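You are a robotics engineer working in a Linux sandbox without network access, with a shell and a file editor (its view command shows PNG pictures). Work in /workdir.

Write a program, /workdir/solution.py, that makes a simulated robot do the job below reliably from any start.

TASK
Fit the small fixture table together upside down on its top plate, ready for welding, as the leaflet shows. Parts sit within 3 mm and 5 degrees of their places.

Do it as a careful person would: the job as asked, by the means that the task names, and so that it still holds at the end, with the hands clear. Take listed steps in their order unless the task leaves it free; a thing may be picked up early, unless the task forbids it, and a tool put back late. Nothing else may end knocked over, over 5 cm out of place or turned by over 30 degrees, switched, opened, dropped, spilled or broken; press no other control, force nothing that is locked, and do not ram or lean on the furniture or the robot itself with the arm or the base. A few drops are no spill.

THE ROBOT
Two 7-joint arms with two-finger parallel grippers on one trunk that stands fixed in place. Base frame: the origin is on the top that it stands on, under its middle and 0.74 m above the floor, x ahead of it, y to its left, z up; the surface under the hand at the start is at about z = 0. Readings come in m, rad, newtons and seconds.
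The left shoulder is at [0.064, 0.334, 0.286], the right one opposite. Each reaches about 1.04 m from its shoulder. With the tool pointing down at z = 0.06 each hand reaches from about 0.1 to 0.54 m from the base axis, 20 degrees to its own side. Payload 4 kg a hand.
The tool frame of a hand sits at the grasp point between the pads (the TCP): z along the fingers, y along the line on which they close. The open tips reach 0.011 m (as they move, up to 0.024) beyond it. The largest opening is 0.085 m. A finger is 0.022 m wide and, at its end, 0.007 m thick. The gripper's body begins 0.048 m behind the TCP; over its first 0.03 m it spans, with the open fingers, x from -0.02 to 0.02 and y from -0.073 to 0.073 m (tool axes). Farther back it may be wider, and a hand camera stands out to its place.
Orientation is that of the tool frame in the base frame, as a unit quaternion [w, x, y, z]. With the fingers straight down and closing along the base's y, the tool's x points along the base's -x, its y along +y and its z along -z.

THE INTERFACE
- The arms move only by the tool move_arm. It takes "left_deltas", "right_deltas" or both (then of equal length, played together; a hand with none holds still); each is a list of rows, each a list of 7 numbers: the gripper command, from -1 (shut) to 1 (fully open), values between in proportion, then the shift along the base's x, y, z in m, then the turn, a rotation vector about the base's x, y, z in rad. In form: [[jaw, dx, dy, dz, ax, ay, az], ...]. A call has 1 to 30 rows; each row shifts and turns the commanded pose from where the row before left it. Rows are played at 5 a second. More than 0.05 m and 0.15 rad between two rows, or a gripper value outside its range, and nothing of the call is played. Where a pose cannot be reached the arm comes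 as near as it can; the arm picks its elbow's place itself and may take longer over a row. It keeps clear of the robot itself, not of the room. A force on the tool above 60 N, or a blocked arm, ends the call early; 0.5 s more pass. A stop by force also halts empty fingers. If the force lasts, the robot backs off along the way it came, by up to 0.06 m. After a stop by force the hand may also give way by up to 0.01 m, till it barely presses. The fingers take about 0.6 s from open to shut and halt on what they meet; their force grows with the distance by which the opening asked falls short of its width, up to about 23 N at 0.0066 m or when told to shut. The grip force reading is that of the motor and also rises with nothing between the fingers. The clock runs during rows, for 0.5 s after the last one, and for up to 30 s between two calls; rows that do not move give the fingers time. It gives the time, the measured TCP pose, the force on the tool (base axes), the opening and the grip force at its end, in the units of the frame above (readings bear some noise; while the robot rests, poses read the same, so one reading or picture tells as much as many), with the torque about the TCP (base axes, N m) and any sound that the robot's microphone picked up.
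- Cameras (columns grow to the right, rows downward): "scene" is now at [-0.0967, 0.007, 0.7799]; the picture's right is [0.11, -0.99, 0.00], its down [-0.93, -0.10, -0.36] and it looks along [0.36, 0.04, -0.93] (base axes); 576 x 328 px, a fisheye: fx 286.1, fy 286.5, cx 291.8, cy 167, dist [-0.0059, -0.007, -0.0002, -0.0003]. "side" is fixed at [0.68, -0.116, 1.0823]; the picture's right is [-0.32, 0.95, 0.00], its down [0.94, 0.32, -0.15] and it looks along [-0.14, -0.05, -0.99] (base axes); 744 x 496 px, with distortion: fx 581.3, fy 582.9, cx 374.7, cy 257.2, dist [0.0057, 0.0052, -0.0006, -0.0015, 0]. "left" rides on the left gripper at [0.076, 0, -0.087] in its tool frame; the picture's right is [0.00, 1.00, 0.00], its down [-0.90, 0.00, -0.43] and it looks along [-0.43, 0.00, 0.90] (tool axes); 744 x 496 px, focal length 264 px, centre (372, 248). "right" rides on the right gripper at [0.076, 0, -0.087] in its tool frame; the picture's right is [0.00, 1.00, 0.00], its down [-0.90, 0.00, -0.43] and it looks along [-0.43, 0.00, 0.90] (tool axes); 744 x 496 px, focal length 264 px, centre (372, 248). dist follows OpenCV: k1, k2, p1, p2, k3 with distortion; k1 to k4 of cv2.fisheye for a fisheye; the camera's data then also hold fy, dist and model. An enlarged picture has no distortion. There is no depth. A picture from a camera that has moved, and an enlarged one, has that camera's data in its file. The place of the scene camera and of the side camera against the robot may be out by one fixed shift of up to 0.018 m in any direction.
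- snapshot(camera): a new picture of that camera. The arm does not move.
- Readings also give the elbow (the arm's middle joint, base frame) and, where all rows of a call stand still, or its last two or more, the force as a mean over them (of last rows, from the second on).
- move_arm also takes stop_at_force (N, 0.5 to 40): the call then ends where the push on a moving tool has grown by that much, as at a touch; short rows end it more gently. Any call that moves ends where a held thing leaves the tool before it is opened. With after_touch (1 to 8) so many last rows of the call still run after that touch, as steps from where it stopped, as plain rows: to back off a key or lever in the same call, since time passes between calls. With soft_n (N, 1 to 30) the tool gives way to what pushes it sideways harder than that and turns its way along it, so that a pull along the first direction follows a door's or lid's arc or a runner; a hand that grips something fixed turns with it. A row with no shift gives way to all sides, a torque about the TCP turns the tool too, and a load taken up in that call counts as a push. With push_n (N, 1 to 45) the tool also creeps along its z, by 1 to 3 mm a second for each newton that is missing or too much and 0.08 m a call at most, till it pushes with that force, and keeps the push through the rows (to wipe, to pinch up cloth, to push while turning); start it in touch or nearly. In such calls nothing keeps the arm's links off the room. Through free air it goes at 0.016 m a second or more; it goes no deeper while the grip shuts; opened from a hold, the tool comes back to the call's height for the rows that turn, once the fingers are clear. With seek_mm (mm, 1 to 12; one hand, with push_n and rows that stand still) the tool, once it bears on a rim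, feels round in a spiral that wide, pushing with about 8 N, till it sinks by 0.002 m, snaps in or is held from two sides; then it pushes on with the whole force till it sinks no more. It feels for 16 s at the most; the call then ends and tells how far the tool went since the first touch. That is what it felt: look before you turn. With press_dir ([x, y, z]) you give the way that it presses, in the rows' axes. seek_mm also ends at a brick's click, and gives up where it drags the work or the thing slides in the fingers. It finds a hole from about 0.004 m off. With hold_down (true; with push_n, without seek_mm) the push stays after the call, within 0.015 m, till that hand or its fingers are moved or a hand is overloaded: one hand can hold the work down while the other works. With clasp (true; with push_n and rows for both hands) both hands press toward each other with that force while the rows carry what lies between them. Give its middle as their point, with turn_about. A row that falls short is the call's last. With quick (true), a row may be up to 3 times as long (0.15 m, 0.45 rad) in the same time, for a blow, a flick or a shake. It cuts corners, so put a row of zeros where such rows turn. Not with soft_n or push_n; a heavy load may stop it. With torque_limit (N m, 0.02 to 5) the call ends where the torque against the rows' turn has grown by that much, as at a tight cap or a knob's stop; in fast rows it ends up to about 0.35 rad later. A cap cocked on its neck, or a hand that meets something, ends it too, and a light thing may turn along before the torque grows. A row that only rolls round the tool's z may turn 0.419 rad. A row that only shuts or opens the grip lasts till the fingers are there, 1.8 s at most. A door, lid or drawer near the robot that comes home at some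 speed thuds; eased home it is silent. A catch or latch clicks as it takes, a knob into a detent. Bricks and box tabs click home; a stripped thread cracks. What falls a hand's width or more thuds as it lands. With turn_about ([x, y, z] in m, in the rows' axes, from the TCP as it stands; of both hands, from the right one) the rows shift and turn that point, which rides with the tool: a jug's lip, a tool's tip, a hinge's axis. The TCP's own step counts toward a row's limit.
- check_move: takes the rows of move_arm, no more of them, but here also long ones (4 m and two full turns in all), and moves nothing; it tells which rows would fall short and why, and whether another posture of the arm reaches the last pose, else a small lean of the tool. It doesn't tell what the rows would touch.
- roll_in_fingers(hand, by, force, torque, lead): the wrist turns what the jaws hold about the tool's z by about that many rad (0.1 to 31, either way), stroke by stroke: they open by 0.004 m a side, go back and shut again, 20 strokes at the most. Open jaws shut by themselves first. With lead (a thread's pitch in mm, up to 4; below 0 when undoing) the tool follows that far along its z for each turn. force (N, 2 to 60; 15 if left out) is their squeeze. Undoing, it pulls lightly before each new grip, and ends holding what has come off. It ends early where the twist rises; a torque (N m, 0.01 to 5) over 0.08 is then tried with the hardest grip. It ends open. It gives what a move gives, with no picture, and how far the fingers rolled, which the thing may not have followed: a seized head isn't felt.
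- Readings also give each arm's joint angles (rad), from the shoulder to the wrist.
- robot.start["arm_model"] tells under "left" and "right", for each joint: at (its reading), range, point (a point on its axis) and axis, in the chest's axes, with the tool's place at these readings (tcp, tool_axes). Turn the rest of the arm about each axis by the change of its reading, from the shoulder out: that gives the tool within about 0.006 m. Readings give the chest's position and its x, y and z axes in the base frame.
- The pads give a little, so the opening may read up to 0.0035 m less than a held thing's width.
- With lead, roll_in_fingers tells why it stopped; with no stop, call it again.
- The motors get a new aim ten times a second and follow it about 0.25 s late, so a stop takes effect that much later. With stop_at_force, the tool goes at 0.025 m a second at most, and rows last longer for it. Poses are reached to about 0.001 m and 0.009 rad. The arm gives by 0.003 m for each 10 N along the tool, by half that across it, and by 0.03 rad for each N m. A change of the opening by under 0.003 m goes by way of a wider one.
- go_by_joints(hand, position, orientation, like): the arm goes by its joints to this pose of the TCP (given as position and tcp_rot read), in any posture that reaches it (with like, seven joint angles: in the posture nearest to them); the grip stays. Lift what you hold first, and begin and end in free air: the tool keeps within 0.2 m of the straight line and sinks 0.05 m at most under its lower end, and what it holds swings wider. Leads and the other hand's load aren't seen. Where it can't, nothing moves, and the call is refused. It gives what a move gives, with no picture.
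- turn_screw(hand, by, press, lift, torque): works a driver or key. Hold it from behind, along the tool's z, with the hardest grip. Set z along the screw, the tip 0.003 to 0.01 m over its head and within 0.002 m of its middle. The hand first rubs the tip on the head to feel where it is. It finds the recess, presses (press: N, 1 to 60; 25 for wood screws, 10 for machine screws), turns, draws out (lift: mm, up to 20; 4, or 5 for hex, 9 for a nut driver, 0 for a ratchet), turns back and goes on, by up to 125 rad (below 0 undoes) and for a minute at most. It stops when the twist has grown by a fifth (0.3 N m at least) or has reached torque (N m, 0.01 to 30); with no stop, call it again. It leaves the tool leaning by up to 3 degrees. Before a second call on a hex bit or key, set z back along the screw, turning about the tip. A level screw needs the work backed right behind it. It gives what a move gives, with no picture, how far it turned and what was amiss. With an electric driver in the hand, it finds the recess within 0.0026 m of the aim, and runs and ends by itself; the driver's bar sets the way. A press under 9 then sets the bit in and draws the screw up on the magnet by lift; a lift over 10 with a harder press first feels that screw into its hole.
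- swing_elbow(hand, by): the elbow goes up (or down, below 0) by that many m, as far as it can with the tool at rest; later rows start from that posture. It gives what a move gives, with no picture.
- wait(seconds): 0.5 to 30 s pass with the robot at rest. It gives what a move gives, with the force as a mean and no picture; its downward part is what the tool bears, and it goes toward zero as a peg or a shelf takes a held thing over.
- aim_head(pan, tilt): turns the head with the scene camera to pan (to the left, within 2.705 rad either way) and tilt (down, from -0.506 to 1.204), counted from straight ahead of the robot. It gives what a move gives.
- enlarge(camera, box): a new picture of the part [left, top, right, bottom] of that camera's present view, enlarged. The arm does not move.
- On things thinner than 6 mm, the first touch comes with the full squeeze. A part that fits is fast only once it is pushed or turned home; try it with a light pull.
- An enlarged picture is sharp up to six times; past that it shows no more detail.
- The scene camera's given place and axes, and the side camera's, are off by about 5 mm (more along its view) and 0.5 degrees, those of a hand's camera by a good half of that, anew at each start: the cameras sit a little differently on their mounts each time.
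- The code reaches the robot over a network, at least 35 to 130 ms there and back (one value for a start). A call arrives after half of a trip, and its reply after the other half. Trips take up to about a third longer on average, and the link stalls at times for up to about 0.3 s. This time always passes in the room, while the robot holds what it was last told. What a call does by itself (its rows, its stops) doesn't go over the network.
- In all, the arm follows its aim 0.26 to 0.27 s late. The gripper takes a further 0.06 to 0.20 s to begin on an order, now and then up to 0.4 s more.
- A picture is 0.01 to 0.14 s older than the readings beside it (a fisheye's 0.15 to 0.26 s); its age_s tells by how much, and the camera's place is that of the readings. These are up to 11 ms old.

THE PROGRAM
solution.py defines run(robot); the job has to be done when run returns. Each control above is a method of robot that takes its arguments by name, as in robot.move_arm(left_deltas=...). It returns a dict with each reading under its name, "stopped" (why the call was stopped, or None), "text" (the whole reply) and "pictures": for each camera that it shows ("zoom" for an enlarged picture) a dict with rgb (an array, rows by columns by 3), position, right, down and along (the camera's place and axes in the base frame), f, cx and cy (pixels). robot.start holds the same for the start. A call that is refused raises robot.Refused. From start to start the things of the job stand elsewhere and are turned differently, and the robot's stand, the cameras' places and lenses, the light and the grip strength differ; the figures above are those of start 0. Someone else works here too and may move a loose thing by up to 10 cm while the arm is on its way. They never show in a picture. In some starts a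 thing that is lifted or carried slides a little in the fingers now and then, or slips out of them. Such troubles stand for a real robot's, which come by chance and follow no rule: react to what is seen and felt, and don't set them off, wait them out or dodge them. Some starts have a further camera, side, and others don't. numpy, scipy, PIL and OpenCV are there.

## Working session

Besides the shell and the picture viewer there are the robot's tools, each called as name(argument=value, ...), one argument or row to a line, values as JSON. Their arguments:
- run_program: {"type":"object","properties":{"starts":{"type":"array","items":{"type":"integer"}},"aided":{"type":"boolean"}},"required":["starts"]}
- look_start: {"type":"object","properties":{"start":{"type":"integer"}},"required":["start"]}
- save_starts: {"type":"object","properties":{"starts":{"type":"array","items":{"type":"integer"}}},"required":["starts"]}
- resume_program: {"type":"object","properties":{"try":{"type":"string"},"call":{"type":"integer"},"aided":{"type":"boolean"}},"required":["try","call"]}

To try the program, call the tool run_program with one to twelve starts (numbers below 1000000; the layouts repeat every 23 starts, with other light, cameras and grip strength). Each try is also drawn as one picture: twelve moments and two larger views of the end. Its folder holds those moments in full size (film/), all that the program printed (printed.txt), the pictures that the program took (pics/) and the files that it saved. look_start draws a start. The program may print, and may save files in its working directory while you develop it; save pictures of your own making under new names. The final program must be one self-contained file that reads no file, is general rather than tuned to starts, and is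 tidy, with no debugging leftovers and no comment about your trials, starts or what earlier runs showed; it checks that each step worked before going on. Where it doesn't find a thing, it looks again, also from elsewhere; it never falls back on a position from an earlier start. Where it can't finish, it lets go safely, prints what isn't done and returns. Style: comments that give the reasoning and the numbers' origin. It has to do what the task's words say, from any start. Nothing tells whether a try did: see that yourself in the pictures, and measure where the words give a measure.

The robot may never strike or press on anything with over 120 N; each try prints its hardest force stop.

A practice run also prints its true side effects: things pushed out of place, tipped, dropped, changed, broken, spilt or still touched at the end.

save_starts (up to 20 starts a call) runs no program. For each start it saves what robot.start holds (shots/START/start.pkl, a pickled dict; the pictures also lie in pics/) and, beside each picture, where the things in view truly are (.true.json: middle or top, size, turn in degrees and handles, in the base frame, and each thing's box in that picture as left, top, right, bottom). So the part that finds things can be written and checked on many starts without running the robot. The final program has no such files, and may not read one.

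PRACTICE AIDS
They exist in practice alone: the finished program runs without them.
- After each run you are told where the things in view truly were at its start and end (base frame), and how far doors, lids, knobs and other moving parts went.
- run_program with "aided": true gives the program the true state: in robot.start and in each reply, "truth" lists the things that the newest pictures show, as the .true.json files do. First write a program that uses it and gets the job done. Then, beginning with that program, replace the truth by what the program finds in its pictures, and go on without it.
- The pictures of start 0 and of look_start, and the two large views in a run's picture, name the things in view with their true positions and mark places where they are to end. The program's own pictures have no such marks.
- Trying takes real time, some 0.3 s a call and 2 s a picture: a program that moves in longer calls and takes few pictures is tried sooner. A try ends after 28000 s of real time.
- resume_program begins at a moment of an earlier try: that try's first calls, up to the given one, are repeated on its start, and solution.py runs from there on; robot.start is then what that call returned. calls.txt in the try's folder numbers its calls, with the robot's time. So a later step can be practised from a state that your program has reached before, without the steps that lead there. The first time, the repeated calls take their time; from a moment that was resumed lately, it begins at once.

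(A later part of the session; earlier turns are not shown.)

run_program(
  starts=[0,7,11],
  aided=true,
)

```text
start 0: the program ran to its end; ended at 272 s after 210 calls; force stops 0; side effects: none; picture: runs/012_start0/film.png
truly, at the start (base frame, m): long rib middle [0.702, -0.454, 0.024], turned -135.0 degrees; short rib middle [0.249, -0.058, 0.024], turned -135.0 degrees; long rib middle [0.67, -0.422, 0.024], turned -135.0 degrees; short rib middle [0.217, -0.026, 0.024], turned -135.0 degrees; long rib middle [0.638, -0.39, 0.024], turned -135.0 degrees; short rib middle [0.186, 0.005, 0.024], turned -135.0 degrees; long rib middle [0.606, -0.359, 0.024], turned -135.0 degrees; short rib middle [0.154, 0.037, 0.024], turned -135.0 degrees; red leg frame middle [0.559, -0.111, 0.058], turned 121.0 degrees; red leg frame middle [0.299, 0.136, 0.058], turned 120.0 degrees; leaflet middle [0.294, -0.53, 0.133], turned 123.0 degrees; slotted top plate middle [0.414, -0.223, 0.003], turned 135.0 degrees
truly, at the end (base frame, m): long rib middle [0.479, -0.158, 0.021], turned 135.0 degrees; short rib middle [0.342, -0.151, 0.021], turned -135.0 degrees; long rib middle [0.349, -0.288, 0.021], turned 135.0 degrees; short rib middle [0.486, -0.295, 0.021], turned -135.0 degrees; long rib middle [0.454, -0.183, 0.021], turned 135.0 degrees; short rib middle [0.317, -0.126, 0.021], turned -135.0 degrees; long rib middle [0.374, -0.263, 0.021], turned 135.0 degrees; short rib middle [0.511, -0.319, 0.021], turned -135.0 degrees; red leg frame middle [0.33, -0.139, 0.063], turned -135.0 degrees; red leg frame middle [0.498, -0.306, 0.063], turned 45.0 degrees; slotted top plate middle [0.414, -0.223, 0.003], turned 135.0 degrees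; leaflet middle [0.294, -0.53, 0.133], turned 123.0 degrees
21] -135.0 0 [0.001, 0.041] want [ 0.3171 -0.1261  0.    ]
short rib [0.154 0.037 0.024] lean -0.00 roll 0.00 [0.5 0.8 0.8] t 203.9
   off approach [ 1.6  1.4 -0.4] [0.834, 0.63, -0.665, 2.0, 0.586, 0.707, -1.086]
   inhand grip 210.1 [-7. -0. 24.  0.] tilt 1 [0.004, 0.044] 0.0043 [-0.7, -0.5, 0.1] [-0.05, -0.01, 0.06]
   inhand travel 215.4 [-8.  0. 30.  0.] tilt 2 [0.137, 0.185] 0.0043 [0.8, -0.2, -2.4] [0.03, 0.0, -0.02]
   inhand hover 216.8 [-8.  0. 30.  0.] tilt 2 [0.044, 0.091] 0.0043 [-0.2, 0.6, -1.2] [0.0, -0.02, -0.02]
   off hover [-0.2 -2.1  0.6] [-0.386, 0.705, -0.641, 1.756, 0.532, 0.862, 0.281]
   touch [-0.2 -0.   9.2] [-0.6, 1.3, -1.4] [-0.02, 0.0, 0.05] True
   zig 0 [0.5 0.  5.4] [-2.2, 0.4, 4.2] [-0.03, 0.14, -0.08] None
   off leave [ 0.2  1.9 -1.4] [-0.426, 0.592, -0.721, 1.648, 0.433, 1.068, 0.363]
   placed [0.511, -0.319, 0.021] -135.0 0 [0.001, 0.041] want [ 0.5109 -0.3199  0.    ]
red leg frame [ 0.571 -0.097  0.058] lean -0.00 roll 0.00 [1.2 0.2 1.4] t 225.7
   off travel [ 0.   0.9 -2.4] [0.265, 0.698, -0.321, 1.182, 0.213, 1.299, -1.356]
   off approach [-1.3  0.9 -3.5] [0.272, 0.752, -0.298, 1.299, 0.229, 1.124, -1.372]
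   off approach [ 0.4  0.5 -3. ] [0.276, 0.796, -0.283, 1.335, 0.236, 1.045, -1.377]
   inhand grip 233.5 [-1.  0. 57. -0.] tilt 0 [0.0, 0.115] 0.0299 [1.5, -0.2, 0.3] [-0.04, -0.18, -0.09]
   off grip [ 0.5  0.7 -2.8] [0.276, 0.794, -0.283, 1.337, 0.236, 1.04, -1.377]
   off lift [ 0.6  0.6 -3.2] [0.276, 0.77, -0.284, 1.309, 0.225, 1.094, -1.368]
   off travel [ 0.4  1.3 -2.1] [0.084, 0.157, -0.613, 1.888, 0.105, 1.126, 0.054]
   off hover [-4.7  3.  -1.2] [0.161, 0.284, -0.578, 2.066, 0.213, 0.846, -0.075]
   touch [-0.3 -0.3 -2.8] [-0.2, -1.0, -0.3] [-0.12, 0.11, -0.05] True
   off leave [-1.4 -1.4  1.8] [0.122, 0.229, -0.588, 2.016, 0.162, 0.937, -0.007]
   placed [0.33, -0.139, 0.063] -135.0 0 [0.005, 0.12] want [ 0.3297 -0.1387  0.    ]
red leg frame [0.299 0.136 0.058] lean -0.05 roll 0.00 [1.  0.7 2. ] t 247.1
   inhand grip 254.4 [ 2. -0. 61. -0.] tilt 0 [0.0, 0.115] 0.03 [0.2, -0.9, -0.7] [-0.07, -0.06, -0.06]
   off travel [ 1.   1.8 -0.7] [-0.311, 0.442, -0.574, 1.529, 0.269, 1.285, 0.483]
   off hover [2.3 0.2 0. ] [-0.298, 0.543, -0.552, 1.676, 0.342, 1.059, 0.417]
   touch [ 1.4 -0.2  0.8] [0.1, -0.3, -3.7] [0.05, -0.07, 0.02] True
   off leave [-1.5  3.   0.3] [-0.295, 0.496, -0.555, 1.639, 0.307, 1.131, 0.44]
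   placed [0.498, -0.306, 0.063] 45.0 0 [0.005, 0.12] want [ 0.4983 -0.3073  0.    ]

start 7: the program ran to its end; ended at 281 s after 223 calls; force stops 0; side effects: none; picture: runs/012_start7/film.png
truly, at the start (base frame, m): long rib middle [0.182, -0.065, 0.024], turned 135.0 degrees; short rib middle [0.578, 0.387, 0.024], turned 135.0 degrees; long rib middle [0.214, -0.034, 0.024], turned 135.0 degrees; short rib middle [0.61, 0.419, 0.024], turned 135.0 degrees; long rib middle [0.246, -0.002, 0.024], turned 135.0 degrees; short rib middle [0.642, 0.451, 0.024], turned 135.0 degrees; long rib middle [0.278, 0.03, 0.024], turned 135.0 degrees; short rib middle [0.673, 0.483, 0.024], turned 135.0 degrees; red leg frame middle [0.543, 0.117, 0.058], turned -130.0 degrees; red leg frame middle [0.755, 0.314, 0.058], turned 55.0 degrees; slotted top plate middle [0.414, 0.223, 0.003], turned 45.0 degrees; leaflet middle [0.287, 0.526, 0.133], turned 31.0 degrees
truly, at the end (base frame, m): long rib middle [0.479, 0.158, 0.021], turned -135.0 degrees; short rib middle [0.485, 0.295, 0.021], turned 135.0 degrees; long rib middle [0.349, 0.288, 0.021], turned -135.0 degrees; short rib middle [0.342, 0.151, 0.021], turned 135.0 degrees; long rib middle [0.454, 0.183, 0.021], turned -135.0 degrees; short rib middle [0.51, 0.32, 0.021], turned 135.0 degrees; long rib middle [0.374, 0.263, 0.021], turned -135.0 degrees; short rib middle [0.317, 0.126, 0.021], turned 135.0 degrees; red leg frame middle [0.33, 0.139, 0.063], turned 135.0 degrees; red leg frame middle [0.747, 0.349, 0.015], turned 48.0 degrees; slotted top plate middle [0.414, 0.223, 0.003], turned 45.0 degrees; leaflet middle [0.287, 0.526, 0.133], turned 31.0 degrees
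.8] [-0.047, 0.421, -0.129, 1.7, 0.059, 1.025, 0.688]
   placed [0.497, 0.308, 0.063] 135.0 0 [0.005, 0.12] want [0.4983 0.3073 0.    ]
red leg frame [0.755 0.314 0.058] lean -0.00 roll 0.00 [1.  0.2 1.6] t 244.3
   off travel [-1.5  0.7 -1.2] [0.07, 1.042, 0.264, 0.443, -0.236, 1.614, -0.925]
   off approach [-1.8  0.   1.9] [0.073, 1.119, 0.257, 0.473, -0.236, 1.562, -0.92]
   off approach [-2.  -0.7 -0.9] [0.082, 1.134, 0.253, 0.56, -0.236, 1.463, -0.911]
   inhand grip 251.8 [ 1.  0. 59. -0.] tilt 0 [0.0, 0.115] 0.03 [0.8, -0.6, -0.9] [0.1, -0.1, -0.01]
   off grip [-1.9 -0.7 -0.8] [0.082, 1.134, 0.253, 0.562, -0.236, 1.463, -0.909]
   off lift [-1.2  1.5 -0.8] [0.072, 1.127, 0.255, 0.503, -0.234, 1.527, -0.915]
   ! travel 255.3 ['stopped in row 7 (left hand): the held thing left the tool; the commanded pose is now the measured one']
   inhand travel 255.3 [ -65. -153.  195.   80.] tilt 0 [0.005, 0.12] 0.0 [-0.6, -1.0, 0.4] [0.08, 0.02, -0.01]
   DROPPED 255.3 stopped in row 7 (left hand): the held thing left the tool; the commanded pose is now the measured one
   off travel [ 2.4  3.1 -0.3] [0.169, 0.761, 0.26, 0.759, -0.185, 1.637, -0.958]
[{'name': 'red leg frame', 'centre': [0.497, 0.308, 0.063], 'size': [0.195, 0.03, 0.115], 'yaw': 135.0, 'tilt': 0, 'foot_top_z': [0.005, 0.12]}, {'name': 'red leg frame', 'centre': [0.747, 0.349, 0.015], 'size': [0.195, 0.03, 0.115], 'yaw': 48.0, 'tilt': 90, 'foot_top_z': [0.0, 0.03]}]
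red leg frame [0.497 0.308 0.063] lean -0.00 roll 0.00 [0.7 0.2 0.2] t 256.5
   off travel [ 1.8 -0.7 -1.3] [-0.056, 0.401, -0.143, 1.663, 0.058, 1.08, 0.686]
   off approach [2.4 0.5 1. ] [-0.049, 0.487, -0.133, 1.758, 0.075, 0.904, 0.672]
   inhand grip 264.4 [-0.  0. 55.  0.] tilt 1 [0.005, 0.12] 0.03 [-1.6, -0.9, 0.8] [0.02, 0.05, -0.04]
   off lift [1.1 0.6 1.6] [-0.049, 0.504, -0.133, 1.778, 0.079, 0.866, 0.667]
   off travel [ 1.5  2.  -0.4] [0.307, 0.126, -0.33, 1.895, 0.04, 1.126, 0.134]
   off hover [ 6.4  0.4 -0.5] [0.337, 0.264, -0.318, 2.051, 0.105, 0.841, 0.072]
   off touch [ 2.   0.7 -0.4] [0.375, 0.372, -0.288, 2.145, 0.162, 0.644, 0.007]
   touch [ 0.9 -1.9 -4.4] [-0.7, -0.3, -6.0] [-0.08, 0.05, 0.05] False
   zig 0 [ 1.1 -1.8 -5.5] [-0.6, -2.6, 3.0] [-0.06, 0.14, 0.06] None
   off leave [-1.  -2.5 -1.9] [0.335, 0.218, -0.33, 2.025, 0.086, 0.908, 0.075]
   placed [0.33, 0.139, 0.063] 135.0 0 [0.005, 0.12] want [0.3297 0.1387 0.    ]
   off travel [-2.1 -0.9 -3.2] [0.131, 0.024, -0.169, 2.094, 0.012, 0.723, -0.016]

start 11: the program ran to its end; ended at 239 s after 185 calls; force stops 0; side effects: slot legs0 on the floor; picture: runs/012_start11/film.png
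truly, at the start (base frame, m): long rib middle [0.817, 0.175, 0.024], turned -90.0 degrees; short rib middle [0.217, 0.135, 0.024], turned -90.0 degrees; long rib middle [0.772, 0.175, 0.024], turned -90.0 degrees; short rib middle [0.172, 0.135, 0.024], turned -90.0 degrees; long rib middle [0.727, 0.175, 0.024], turned -90.0 degrees; short rib middle [0.127, 0.135, 0.024], turned -90.0 degrees; long rib middle [0.682, 0.175, 0.024], turned -90.0 degrees; short rib middle [0.082, 0.135, 0.024], turned -90.0 degrees; red leg frame middle [0.642, 0.19, 0.058], turned 89.0 degrees; red leg frame middle [0.239, 0.303, 0.058], turned 13.0 degrees; leaflet middle [0.565, -0.142, 0.133], turned -174.0 degrees; slotted top plate middle [0.45, 0.135, 0.003], turned -180.0 degrees
truly, at the end (base frame, m): long rib middle [0.45, 0.227, 0.021], turned 180.0 degrees; short rib middle [0.349, 0.135, 0.021], turned -90.0 degrees; long rib middle [0.45, 0.043, 0.021], turned 0.0 degrees; short rib middle [0.552, 0.135, 0.021], turned -90.0 degrees; long rib middle [0.45, 0.192, 0.021], turned 0.0 degrees; short rib middle [0.313, 0.135, 0.021], turned -90.0 degrees; long rib middle [0.45, 0.078, 0.021], turned 0.0 degrees; short rib middle [0.587, 0.135, 0.021], turned -90.0 degrees; red leg frame middle [0.597, 0.655, -0.725], turned 64.0 degrees; red leg frame middle [0.331, 0.136, 0.063], turned -90.0 degrees; slotted top plate middle [0.45, 0.135, 0.003], turned 180.0 degrees; leaflet middle [0.565, -0.142, 0.133], turned -174.0 degrees
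 0.135  0.    ]
short rib [0.172 0.135 0.024] lean -0.10 roll 0.00 [0.4 1.1 1.1] t 159.1
   inhand grip 165.5 [-5.  0. 24. -0.] tilt 0 [0.004, 0.044] 0.0038 [-1.7, -0.4, 0.7] [0.06, 0.01, -0.01]
   inhand lift 166.7 [-5.  0. 44. -0.] tilt 1 [0.003, 0.045] 0.0038 [0.3, 0.0, -2.7] [-0.02, 0.01, 0.0]
   off lift [ 1.3 -0.8 -2.2] [0.897, 0.414, -0.278, 2.423, 0.367, 0.433, 0.066]
   inhand hover 172.1 [-3.  0. 45. -0.] tilt 2 [0.029, 0.077] 0.0038 [0.3, 0.7, -1.4] [-0.01, 0.01, 0.01]
   touch [ 0.7 -0.3 19.2] [0.6, 0.0, -1.3] [-0.04, 0.02, -0.01] True
   placed [0.552, 0.135, 0.021] -90.0 0 [0.001, 0.041] want [0.5515 0.135  0.    ]
short rib [0.127 0.135 0.024] lean -0.15 roll 0.00 [0.3 0.8 0.8] t 177.6
   off travel [-0.1 -0.3  3.5] [0.873, 0.122, -0.478, 2.271, 0.12, 0.911, 0.143]
   off approach [-0.2  1.5  2.7] [1.012, 0.367, -0.368, 2.41, 0.314, 0.557, -0.075]
   inhand grip 185.5 [-4.  0. 26.  0.] tilt 0 [0.004, 0.044] 0.0038 [0.5, -0.1, -0.2] [-0.07, -0.05, 0.02]
   touch [-0.8 -0.3  4.2] [-0.5, 0.0, -2.6] [-0.06, -0.03, 0.02] True
   zig 0 [-0.7 -0.8  0.7] [-1.6, 0.3, 2.2] [-0.12, 0.03, 0.06] None
   placed [0.313, 0.135, 0.021] -90.0 0 [0.001, 0.041] want [0.313 0.135 0.   ]
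short rib [0.082 0.135 0.024] lean -0.20 roll 0.00 [0.1 1.1 1.1] t 199.3
   off approach [-0.4 -0.4 -2.1] [1.218, 0.527, -0.347, 2.426, 0.414, 0.452, -0.36]
   inhand grip 204.9 [-4. -0. 23. -0.] tilt 0 [0.004, 0.044] 0.004 [0.2, 0.4, 0.5] [-0.03, 0.0, 0.0]
   off lift [-0.5 -0.5 -2.1] [1.162, 0.456, -0.412, 2.407, 0.353, 0.541, -0.305]
   off travel [ 0.6 -1.2 -2. ] [0.377, 0.777, -0.183, 1.117, 0.307, 1.367, 0.976]
   off hover [ 2.1 -0.1 -0.6] [0.377, 0.874, -0.169, 1.234, 0.333, 1.157, 0.925]
   touch [-0.1 -0.3 -2. ] [0.3, 0.0, -2.9] [-0.04, 0.03, 0.0] True
   placed [0.587, 0.135, 0.021] -90.0 0 [0.001, 0.041] want [0.587 0.135 0.   ]
red leg frame [0.239 0.303 0.058] lean -0.20 roll 0.00 [0.3 0.8 0.7] t 217.8
   inhand grip 225.6 [13.  1. 59. -0.] tilt 0 [0.0, 0.115] 0.0303 [-2.1, -0.8, 1.5] [-0.02, -0.26, -0.03]
   off hover [-1.6  0.8 -2. ] [0.489, 0.354, -0.353, 1.955, 0.305, 1.025, 0.559]
   touch [-0.9 -0.3  0.4] [0.6, -0.2, -3.6] [-0.07, 0.02, 0.02] True
   off leave [ 0.7 -1.4  2.3] [0.466, 0.307, -0.368, 1.895, 0.274, 1.124, 0.602]
   placed [0.331, 0.136, 0.063] -90.0 0 [0.005, 0.12] want [0.3308 0.135  0.    ]
   CANNOT {'name': 'red leg frame', 'centre': [0.597, 0.655, -0.725], 'size': [0.195, 0.03, 0.115], 'yaw': 64.0, 'tilt': 90, 'foot_top_z': [-0.74, -0.71]}
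```

```bash
cd /workdir; for s in 0 7 11; do echo == $s; grep -v "^   off" runs/012_start$s/printed.txt | cut -c1-220; done
```

```text
== 0
clear frame [ 0.559 -0.111  0.   ] [ 0.57192136 -0.09807864  0.        ]
red leg frame [ 0.559 -0.111  0.058] lean -0.00 roll 0.00 [1.4 1.2 1.5] t 28.9
   inhand grip 38.0 [ 0. -0. 60. -0.] tilt 0 [0.0, 0.115] 0.03 [0.4, -0.3, -0.1] [0.02, 0.03, 0.01]
   touch [-0.6 -0.1  0.3] [0.1, -0.3, -3.8] [0.0, 0.03, 0.02] True
   placed [0.571, -0.097, 0.058] 135.0 0 [0.0, 0.115] want [ 0.5719 -0.0981  0.    ]
long rib [ 0.606 -0.359  0.024] lean -0.00 roll 0.00 [0.8 1.  0.6] t 47.5
   inhand grip 54.9 [-8.  0. 20. -0.] tilt 0 [0.004, 0.044] 0.0039 [0.3, 0.5, -0.3] [-0.11, 0.11, -0.02]
   inhand travel 61.1 [-10.   0.  23.   0.] tilt 0 [0.144, 0.186] 0.0039 [-0.1, 0.0, -3.7] [0.03, -0.02, 0.0]
   slid 0.002606601717798222
   touch [0.7 0.6 3.4] [-0.1, 0.3, -2.8] [-0.02, -0.04, 0.0] True
   zig 0 [-1.2 -0.6 -0.7] [-0.4, -0.4, 3.4] [0.07, 0.03, 0.01] None
   placed [0.374, -0.262, 0.021] 135.0 0 [0.001, 0.041] want [ 0.374 -0.263  0.   ]
long rib [ 0.638 -0.39   0.024] lean -0.00 roll 0.00 [0.9 1.1 0.4] t 70.1
   inhand grip 77.3 [-8. -1. 22. -0.] tilt 0 [0.004, 0.044] 0.004 [0.5, 0.2, 1.3] [-0.02, 0.02, -0.01]
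   touch [-0.   0.1 -2.3] [0.2, 1.2, -1.7] [0.05, 0.0, -0.04] True
   placed [0.454, -0.183, 0.021] 135.0 0 [0.001, 0.041] want [ 0.454 -0.183  0.   ]
long rib [ 0.67  -0.422  0.024] lean -0.00 roll 0.00 [0.9 0.9 0.7] t 90.5
   inhand grip 98.2 [-8.  0. 25. -0.] tilt 0 [0.004, 0.044] 0.004 [-0.6, 1.4, 0.5] [0.05, 0.08, -0.02]
   inhand travel 104.9 [-7. -0. 27.  0.] tilt 0 [0.142, 0.184] 0.004 [0.6, -0.5, -3.6] [0.0, -0.02, 0.0]
   touch [ 3.2 -0.4  7.6] [-0.5, 0.3, -2.2] [-0.05, -0.01, -0.03] True
   zig 0 [-0.6 -0.5  2.9] [-2.6, 1.4, 2.5] [-0.05, -0.03, 0.03] None
   placed [0.349, -0.288, 0.021] 135.0 0 [0.001, 0.041] want [ 0.3489 -0.2881  0.    ]
long rib [ 0.702 -0.454  0.024] lean -0.00 roll 0.00 [1.  1.2 0.4] t 113.4
   inhand grip 120.6 [-6. -1. 21. -0.] tilt 0 [0.004, 0.044] 0.0042 [0.0, 0.4, 0.2] [-0.03, 0.0, 0.02]
   touch [1.3 1.9 1.2] [-0.2, 0.3, -2.9] [-0.05, 0.0, -0.01] True
   zig 0 [ 0.8 -0.2  1.1] [0.8, -1.2, 2.2] [0.03, -0.03, -0.04] None
   zig 1.2 [0.4 0.3 1.3] [1.2, 0.9, 1.3] [-0.02, -0.11, 0.07] None
   zig -1.2 [-1.9  0.2 -2.3] [-0.6, 2.3, -2.0] [0.04, -0.01, -0.06] None
   zig 0 [-1.8 -0.2 -3.5] [-7.2, 3.1, 1.4] [0.0, 0.02, -0.01] None
   placed [0.479, -0.158, 0.021] 135.0 0 [0.001, 0.041] want [ 0.4791 -0.1579  0.    ]
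short rib [ 0.249 -0.058  0.024] lean -0.00 roll 0.00 [0.2 0.2 0.2] t 143.1
   inhand grip 150.4 [-8.  0. 20. -0.] tilt 1 [0.004, 0.044] 0.0039 [-2.3, 0.6, 2.2] [0.12, -0.01, 0.05]
   touch [-0.2  2.6 14.1] [0.2, -0.4, -2.8] [0.02, -0.01, 0.04] True
   zig 0 [-0.1 -0.7  8.9] [0.9, -0.9, -2.4] [0.02, 0.0, 0.07] None
   zig 1.2 [ 0.5 -0.3 -0.6] [-3.0, -2.0, 5.6] [-0.13, 0.18, -0.03] None
   zig -1.2 [-0.   0.  -3.9] [-1.5, 0.2, 4.8] [-0.09, 0.19, -0.01] None
   placed [0.342, -0.151, 0.021] -135.0 0 [0.001, 0.041] want [ 0.3422 -0.1512  0.    ]
short rib [ 0.217 -0.026  0.024] lean -0.00 roll 0.00 [0.3 0.7 0.7] t 168.0
   inhand grip 173.9 [-9.  0. 22. -0.] tilt 1 [0.004, 0.044] 0.0041 [1.9, -2.3, -0.8] [-0.04, -0.07, 0.04]
   inhand travel 178.4 [-8.  0. 30. -0.] tilt 3 [0.136, 0.185] 0.0041 [1.3, 0.4, -2.2] [0.04, 0.0, -0.02]
   inhand hover 179.8 [-8. -0. 30.  0.] tilt 2 [0.041, 0.09] 0.0041 [-0.3, 0.6, -3.1] [-0.02, -0.04, 0.02]
   touch [0.6 0.4 5.1] [1.0, 2.0, -1.8] [0.09, -0.04, 0.0] True
   placed [0.486, -0.295, 0.021] -135.0 0 [0.001, 0.041] want [ 0.4858 -0.2948  0.    ]
short rib [0.186 0.005 0.024] lean -0.00 roll 0.00 [0.4 0.1 0.1] t 186.2
   inhand grip 192.9 [-8. -0. 25. -0.] tilt 1 [0.004, 0.044] 0.0039 [-3.1, 0.8, 0.9] [0.1, 0.12, 0.01]
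   inhand lift 194.2 [-8.  1. 36.  0.] tilt 1 [0.013, 0.054] 0.0039 [0.0, 0.1, 1.5] [0.03, -0.05, 0.05]
   touch [ 0.2 -0.  12.2] [-0.5, 1.0, -2.5] [0.03, -0.01, 0.02] True
   placed [0.317, -0.126, 0.021] -135.0 0 [0.001, 0.041] want [ 0.3171 -0.1261  0.    ]
short rib [0.154 0.037 0.024] lean -0.00 roll 0.00 [0.5 0.8 0.8] t 203.9
   inhand grip 210.1 [-7. -0. 24.  0.] tilt 1 [0.004, 0.044] 0.0043 [-0.7, -0.5, 0.1] [-0.05, -0.01, 0.06]
   inhand travel 215.4 [-8.  0. 30.  0.] tilt 2 [0.137, 0.185] 0.0043 [0.8, -0.2, -2.4] [0.03, 0.0, -0.02]
   inhand hover 216.8 [-8.  0. 30.  0.] tilt 2 [0.044, 0.091] 0.0043 [-0.2, 0.6, -1.2] [0.0, -0.02, -0.02]
   touch [-0.2 -0.   9.2] [-0.6, 1.3, -1.4] [-0.02, 0.0, 0.05] True
   zig 0 [0.5 0.  5.4] [-2.2, 0.4, 4.2] [-0.03, 0.14, -0.08] None
   placed [0.511, -0.319, 0.021] -135.0 0 [0.001, 0.041] want [ 0.5109 -0.3199  0.    ]
red leg frame [ 0.571 -0.097  0.058] lean -0.00 roll 0.00 [1.2 0.2 1.4] t 225.7
   inhand grip 233.5 [-1.  0. 57. -0.] tilt 0 [0.0, 0.115] 0.0299 [1.5, -0.2, 0.3] [-0.04, -0.18, -0.09]
   touch [-0.3 -0.3 -2.8] [-0.2, -1.0, -0.3] [-0.12, 0.11, -0.05] True
   placed [0.33, -0.139, 0.063] -135.0 0 [0.005, 0.12] want [ 0.3297 -0.1387  0.    ]
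red leg frame [0.299 0.136 0.058] lean -0.05 roll 0.00 [1.  0.7 2. ] t 247.1
   inhand grip 254.4 [ 2. -0. 61. -0.] tilt 0 [0.0, 0.115] 0.03 [0.2, -0.9, -0.7] [-0.07, -0.06, -0.06]
   touch [ 1.4 -0.2  0.8] [0.1, -0.3, -3.7] [0.05, -0.07, 0.02] True
   placed [0.498, -0.306, 0.063] 45.0 0 [0.005, 0.12] want [ 0.4983 -0.3073  0.    ]
== 7
clear frame [0.543 0.117 0.   ] [0.56692136 0.09307864 0.        ]
red leg frame [0.543 0.117 0.058] lean -0.00 roll 0.00 [1.3 1.2 1.3] t 30.1
   inhand grip 36.0 [-1. -1. 58.  0.] tilt 0 [0.0, 0.115] 0.0298 [-0.3, 0.9, 0.4] [-0.04, 0.08, -0.04]
   touch [-0.6 -1.1 -1.5] [0.1, 0.3, -3.0] [-0.07, 0.01, -0.02] True
   placed [0.565, 0.093, 0.058] -135.0 0 [0.0, 0.115] want [0.5669 0.0931 0.    ]
long rib [0.278 0.03  0.024] lean -0.00 roll 0.00 [0.2 1.  0.6] t 45.3
   inhand grip 53.0 [-8. -0. 24. -0.] tilt 0 [0.004, 0.044] 0.004 [-0.7, -0.1, 0.9] [0.0, 0.01, -0.02]
   inhand hover 60.6 [-8.  1. 30. -0.] tilt 1 [0.015, 0.058] 0.004 [-0.3, 0.3, -3.7] [0.01, -0.02, -0.02]
   touch [ 1.5  1.6 10. ] [-0.6, 0.5, -2.9] [0.05, -0.06, -0.01] True
   zig 0 [-1.  -0.4  5.4] [-0.5, -0.2, 2.6] [0.0, 0.0, 0.05] None
   placed [0.373, 0.263, 0.021] -135.0 0 [0.001, 0.041] want [0.374 0.263 0.   ]
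long rib [ 0.246 -0.002  0.024] lean -0.00 roll 0.00 [0.3 1.1 0.4] t 68.4
   inhand grip 75.9 [-8. -0. 20.  0.] tilt 1 [0.004, 0.044] 0.0039 [1.6, 0.2, 1.0] [0.04, -0.05, -0.02]
   touch [ 1.3 -1.2  0.6] [0.1, -0.9, -3.2] [-0.05, -0.03, 0.03] True
   zig 0 [-0.4  0.8 -3.6] [0.7, 0.7, 4.0] [-0.11, 0.11, -0.02] None
   placed [0.454, 0.183, 0.021] -135.0 0 [0.001, 0.041] want [0.454 0.183 0.   ]
long rib [ 0.214 -0.034  0.024] lean -0.00 roll 0.00 [0.4 0.9 0.7] t 91.2
   inhand grip 98.2 [-10.   0.  23.   0.] tilt 1 [0.004, 0.044] 0.0038 [0.1, 1.6, 0.1] [0.03, -0.04, 0.04]
   slid 0.0022530483272049876
   touch [0.1 0.4 1.9] [0.7, 1.4, -1.7] [0.02, 0.01, 0.0] True
   zig 0 [-0.6  0.2 -1.3] [-2.3, -0.7, 2.8] [0.06, -0.03, -0.03] None
   placed [0.349, 0.288, 0.021] -135.0 0 [0.001, 0.041] want [0.3489 0.2881 0.    ]
long rib [ 0.182 -0.065  0.024] lean -0.00 roll 0.00 [0.5 1.2 0.4] t 114.0
   inhand grip 121.1 [-9.  1. 23.  0.] tilt 1 [0.004, 0.044] 0.0041 [-0.7, -2.5, 0.2] [-0.08, 0.0, 0.09]
   touch [ 0.8  0.1 -1.2] [-0.3, -0.2, -2.6] [-0.06, 0.14, 0.01] True
   placed [0.479, 0.158, 0.021] -135.0 0 [0.001, 0.041] want [0.4791 0.1579 0.    ]
short rib [0.578 0.387 0.024] lean -0.00 roll 0.00 [0.9 0.7 0.7] t 134.7
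   inhand grip 142.1 [-8. -0. 24.  0.] tilt 1 [0.004, 0.044] 0.0039 [-1.8, -1.2, 0.4] [-0.04, 0.01, -0.03]
   touch [ 1.1 -0.3  2.9] [-3.1, -0.8, -1.1] [0.03, 0.04, -0.06] True
   zig 0 [ 0.5 -0.6 -0.4] [-2.4, -2.9, 1.5] [-0.24, -0.08, -0.06] None
   placed [0.486, 0.295, 0.021] 135.0 0 [0.001, 0.041] want [0.4858 0.2948 0.    ]
short rib [0.61  0.419 0.024] lean -0.00 roll 0.00 [0.9 0.2 0.2] t 155.8
   inhand grip 161.4 [-8.  0. 22. -0.] tilt 0 [0.004, 0.044] 0.0038 [-1.6, -1.9, 0.4] [-0.05, 0.02, -0.11]
   touch [-0.4 -0.2  1.8] [-0.3, -0.6, -2.5] [-0.01, -0.04, -0.07] True
   zig 0 [-0.4 -0.  -1.8] [-1.3, 1.0, 2.0] [-0.18, -0.2, -0.04] None
   placed [0.342, 0.151, 0.021] 135.0 0 [0.001, 0.041] want [0.3422 0.1512 0.    ]
short rib [0.642 0.451 0.024] lean -0.00 roll 0.00 [1.  0.8 0.8] t 176.3
   inhand grip 183.5 [-9.  1. 22. -0.] tilt 1 [0.004, 0.044] 0.0039 [-0.9, -1.7, 0.4] [0.0, -0.01, -0.02]
   touch [-0.1 -0.  -2.4] [0.6, -1.0, -2.0] [-0.02, -0.04, 0.0] True
   placed [0.51, 0.32, 0.021] 135.0 0 [0.001, 0.041] want [0.5109 0.3199 0.    ]
short rib [0.673 0.483 0.024] lean -0.00 roll 0.00 [1.  0.1 0.1] t 195.4
   inhand grip 201.7 [-8.  0. 25.  0.] tilt 1 [0.004, 0.044] 0.0043 [-1.4, -2.1, 1.1] [-0.05, 0.07, 0.17]
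   touch [-0.2  0.4  3.2] [0.3, 0.1, -1.9] [0.03, 0.05, 0.07] True
   zig 0 [-0.1  0.7  0.9] [-1.4, 3.5, 6.0] [0.17, 0.14, 0.0] None
   placed [0.317, 0.126, 0.021] 135.0 0 [0.001, 0.041] want [0.3171 0.1261 0.    ]
red leg frame [0.565 0.093 0.058] lean -0.00 roll 0.00 [1.2 0.7 0.8] t 217.3
   inhand grip 224.5 [ 0. -1. 57. -0.] tilt 1 [0.0, 0.116] 0.0302 [-1.3, 1.5, 1.1] [0.1, 0.03, -0.03]
   touch [ 2.   0.9 33.2] [-0.3, 0.6, -2.3] [-0.25, -0.17, -0.02] True
   zig 0 [ 0.4 -0.6 17.3] [0.0, 1.1, -4.4] [0.0, 0.06, 0.03] None
   zig 1.2 [ 1.2 -0.2 -2. ] [1.6, 0.1, -4.9] [-0.01, -0.03, 0.01] None
   zig -1.2 [-1.3  0.5 -3. ] [-0.7, -0.1, 0.2] [-0.23, -0.12, -0.05] None
   placed [0.497, 0.308, 0.063] 135.0 0 [0.005, 0.12] want [0.4983 0.3073 0.    ]
red leg frame [0.755 0.314 0.058] lean -0.00 roll 0.00 [1.  0.2 1.6] t 244.3
   inhand grip 251.8 [ 1.  0. 59. -0.] tilt 0 [0.0, 0.115] 0.03 [0.8, -0.6, -0.9] [0.1, -0.1, -0.01]
   ! travel 255.3 ['stopped in row 7 (left hand): the held thing left the tool; the commanded pose is now the measured one']
   inhand travel 255.3 [ -65. -153.  195.   80.] tilt 0 [0.005, 0.12] 0.0 [-0.6, -1.0, 0.4] [0.08, 0.02, -0.01]
   DROPPED 255.3 stopped in row 7 (left hand): the held thing left the tool; the commanded pose is now the measured one
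[{'name': 'red leg frame', 'centre': [0.497, 0.308, 0.063], 'size': [0.195, 0.03, 0.115], 'yaw': 135.0, 'tilt': 0, 'foot_top_z': [0.005, 0.12]}, {'name': 'red leg frame', 'centre': [0.747, 0.349, 0.015], 'size': [0.195, 
red leg frame [0.497 0.308 0.063] lean -0.00 roll 0.00 [0.7 0.2 0.2] t 256.5
   inhand grip 264.4 [-0.  0. 55.  0.] tilt 1 [0.005, 0.12] 0.03 [-1.6, -0.9, 0.8] [0.02, 0.05, -0.04]
   touch [ 0.9 -1.9 -4.4] [-0.7, -0.3, -6.0] [-0.08, 0.05, 0.05] False
   zig 0 [ 1.1 -1.8 -5.5] [-0.6, -2.6, 3.0] [-0.06, 0.14, 0.06] None
   placed [0.33, 0.139, 0.063] 135.0 0 [0.005, 0.12] want [0.3297 0.1387 0.    ]
== 11
clear frame [0.642 0.19  0.   ] [0.642 0.335 0.   ]
red leg frame [0.642 0.19  0.058] lean -0.00 roll 0.00 [1.4 0.  1.6] t 28.4
   inhand grip 36.9 [ 1. -1. 60. -0.] tilt 0 [0.0, 0.115] 0.0299 [-1.7, 0.6, -0.1] [0.05, -0.01, 0.03]
   inhand hover 43.1 [12.  0. 59.  0.] tilt 17 [-0.003, 0.163] 0.0299 [-4.7, -0.4, 6.6] [-0.03, -0.12, -0.18]
   slid -0.01319999999999999
   inhand touch 44.5 [12.  0. 59.  0.] tilt 17 [-0.003, 0.163] 0.0299 [-0.3, -0.3, -2.6] [0.04, -0.11, -0.05]
   touch [ 9.3 -0.5 20.5] [-0.3, -0.3, -2.6] [0.04, -0.11, -0.05] True
   placed [0.651, 0.335, 0.08] 180.0 17 [-0.003, 0.163] want [0.642 0.335 0.   ]
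long rib [0.682 0.175 0.024] lean -0.00 roll 0.00 [1.3 0.6 1. ] t 46.7
   inhand grip 53.9 [-8.  0. 23.  0.] tilt 0 [0.004, 0.044] 0.0038 [-1.8, 0.3, 0.6] [0.01, 0.01, 0.02]
   ! travel 59.9 ['heard: thud, thud']
   touch [ 1.7 -0.2  3.7] [-1.5, 0.0, -2.1] [0.03, 0.07, -0.02] True
   zig 0 [ 0.   0.3 -0.7] [-0.2, 1.3, 4.2] [0.05, 0.1, 0.0] None
   placed [0.45, 0.078, 0.021] 0.0 0 [0.001, 0.041] want [0.45   0.0785 0.    ]
long rib [0.729 0.175 0.024] lean -0.00 roll 0.00 [1.3 0.3 1.2] t 68.8
   inhand grip 75.9 [-8.  0. 21.  0.] tilt 0 [0.004, 0.044] 0.0041 [-4.7, 0.7, 2.4] [-0.02, 0.1, 0.0]
   inhand travel 82.3 [-10.   0.  23.   0.] tilt 1 [0.141, 0.184] 0.0041 [-0.2, -0.6, -3.0] [0.0, -0.03, 0.0]
   touch [ 1.1  0.  -0.8] [0.0, 1.4, -2.9] [-0.01, -0.02, -0.01] True
   placed [0.45, 0.192, 0.021] 0.0 0 [0.001, 0.041] want [0.45   0.1915 0.    ]
long rib [0.772 0.175 0.024] lean -0.00 roll 0.05 [1.3 0.6 0.9] t 88.4
   inhand grip 95.6 [-7.  0. 24. -0.] tilt 4 [0.004, 0.044] 0.0039 [2.3, -0.2, -0.8] [0.03, -0.11, 0.03]
   inhand lift 97.7 [-8. -0. 24.  0.] tilt 3 [0.025, 0.066] 0.0039 [-0.4, 0.2, -3.0] [-0.03, -0.03, -0.01]
   inhand touch 105.7 [-8. -0. 40.  0.] tilt 1 [0.005, 0.046] 0.0039 [0.1, -1.1, 0.0] [-0.06, -0.09, 0.03]
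   touch [-0.2 -2.2 20.1] [0.1, -1.1, 0.0] [-0.06, -0.09, 0.03] True
   inhand zig 108.0 [-8. -1. 40. -0.] tilt 3 [0.004, 0.046] 0.0039 [-4.6, 0.1, 8.3] [0.07, -0.1, 0.01]
   zig 0 [ 0.7  0.7 19.8] [-4.6, 0.1, 8.3] [0.07, -0.1, 0.01] None
   zig 1.2 [ 0.1 -0.1 15.5] [-3.3, 0.9, 6.2] [0.04, 0.28, -0.02] None
   placed [0.45, 0.043, 0.021] 0.0 0 [0.001, 0.041] want [0.45  0.043 0.   ]
long rib [0.817 0.175 0.024] lean -0.35 roll -0.12 [1.6 0.2 1.6] t 114.9
   inhand grip 122.0 [-3. -0. 22. -0.] tilt 7 [0.004, 0.044] 0.004 [0.4, -0.4, 0.8] [-0.03, 0.03, -0.01]
   inhand lift 124.1 [-3.  0. 22.  0.] tilt 7 [0.026, 0.067] 0.004 [0.0, 0.3, -1.9] [0.0, 0.0, -0.03]
   slid 0.002599999999999998
   touch [ 0.5 -1.6  0.2] [-0.2, -0.4, -2.0] [-0.05, 0.01, 0.03] True
   zig 0 [ 0.7  0.2 -0.7] [-1.2, -0.7, 0.0] [-0.02, -0.09, 0.01] None
   zig 1.2 [ 0.   0.3 -4.3] [-4.0, -0.4, 4.2] [0.0, 0.43, -0.02] None
   placed [0.45, 0.227, 0.021] 180.0 0 [0.001, 0.041] want [0.45  0.227 0.   ]
short rib [0.217 0.135 0.024] lean -0.05 roll 0.00 [0.6 0.9 0.9] t 141.1
   inhand grip 148.2 [-6. -0. 22. -0.] tilt 0 [0.004, 0.044] 0.004 [-1.5, 0.3, 1.2] [0.14, 0.01, -0.06]
   touch [-0.6 -0.5 -2.6] [-0.9, 0.9, -2.0] [-0.01, 0.03, -0.02] True
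   placed [0.349, 0.135, 0.021] -90.0 0 [0.001, 0.041] want [0.3485 0.135  0.    ]
short rib [0.172 0.135 0.024] lean -0.10 roll 0.00 [0.4 1.1 1.1] t 159.1
   inhand grip 165.5 [-5.  0. 24. -0.] tilt 0 [0.004, 0.044] 0.0038 [-1.7, -0.4, 0.7] [0.06, 0.01, -0.01]
   inhand lift 166.7 [-5.  0. 44. -0.] tilt 1 [0.003, 0.045] 0.0038 [0.3, 0.0, -2.7] [-0.02, 0.01, 0.0]
   inhand hover 172.1 [-3.  0. 45. -0.] tilt 2 [0.029, 0.077] 0.0038 [0.3, 0.7, -1.4] [-0.01, 0.01, 0.01]
   touch [ 0.7 -0.3 19.2] [0.6, 0.0, -1.3] [-0.04, 0.02, -0.01] True
   placed [0.552, 0.135, 0.021] -90.0 0 [0.001, 0.041] want [0.5515 0.135  0.    ]
short rib [0.127 0.135 0.024] lean -0.15 roll 0.00 [0.3 0.8 0.8] t 177.6
   inhand grip 185.5 [-4.  0. 26.  0.] tilt 0 [0.004, 0.044] 0.0038 [0.5, -0.1, -0.2] [-0.07, -0.05, 0.02]
   touch [-0.8 -0.3  4.2] [-0.5, 0.0, -2.6] [-0.06, -0.03, 0.02] True
   zig 0 [-0.7 -0.8  0.7] [-1.6, 0.3, 2.2] [-0.12, 0.03, 0.06] None
   placed [0.313, 0.135, 0.021] -90.0 0 [0.001, 0.041] want [0.313 0.135 0.   ]
short rib [0.082 0.135 0.024] lean -0.20 roll 0.00 [0.1 1.1 1.1] t 199.3
   inhand grip 204.9 [-4. -0. 23. -0.] tilt 0 [0.004, 0.044] 0.004 [0.2, 0.4, 0.5] [-0.03, 0.0, 0.0]
   touch [-0.1 -0.3 -2. ] [0.3, 0.0, -2.9] [-0.04, 0.03, 0.0] True
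   placed [0.587, 0.135, 0.021] -90.0 0 [0.001, 0.041] want [0.587 0.135 0.   ]
red leg frame [0.239 0.303 0.058] lean -0.20 roll 0.00 [0.3 0.8 0.7] t 217.8
   inhand grip 225.6 [13.  1. 59. -0.] tilt 0 [0.0, 0.115] 0.0303 [-2.1, -0.8, 1.5] [-0.02, -0.26, -0.03]
   touch [-0.9 -0.3  0.4] [0.6, -0.2, -3.6] [-0.07, 0.02, 0.02] True
   placed [0.331, 0.136, 0.063] -90.0 0 [0.005, 0.12] want [0.3308 0.135  0.    ]
   CANNOT {'name': 'red leg frame', 'centre': [0.597, 0.655, -0.725], 'size': [0.195, 0.03, 0.115], 'yaw': 64.0, 'tilt': 90, 'foot_top_z': [-0.74, -0.71]}
```

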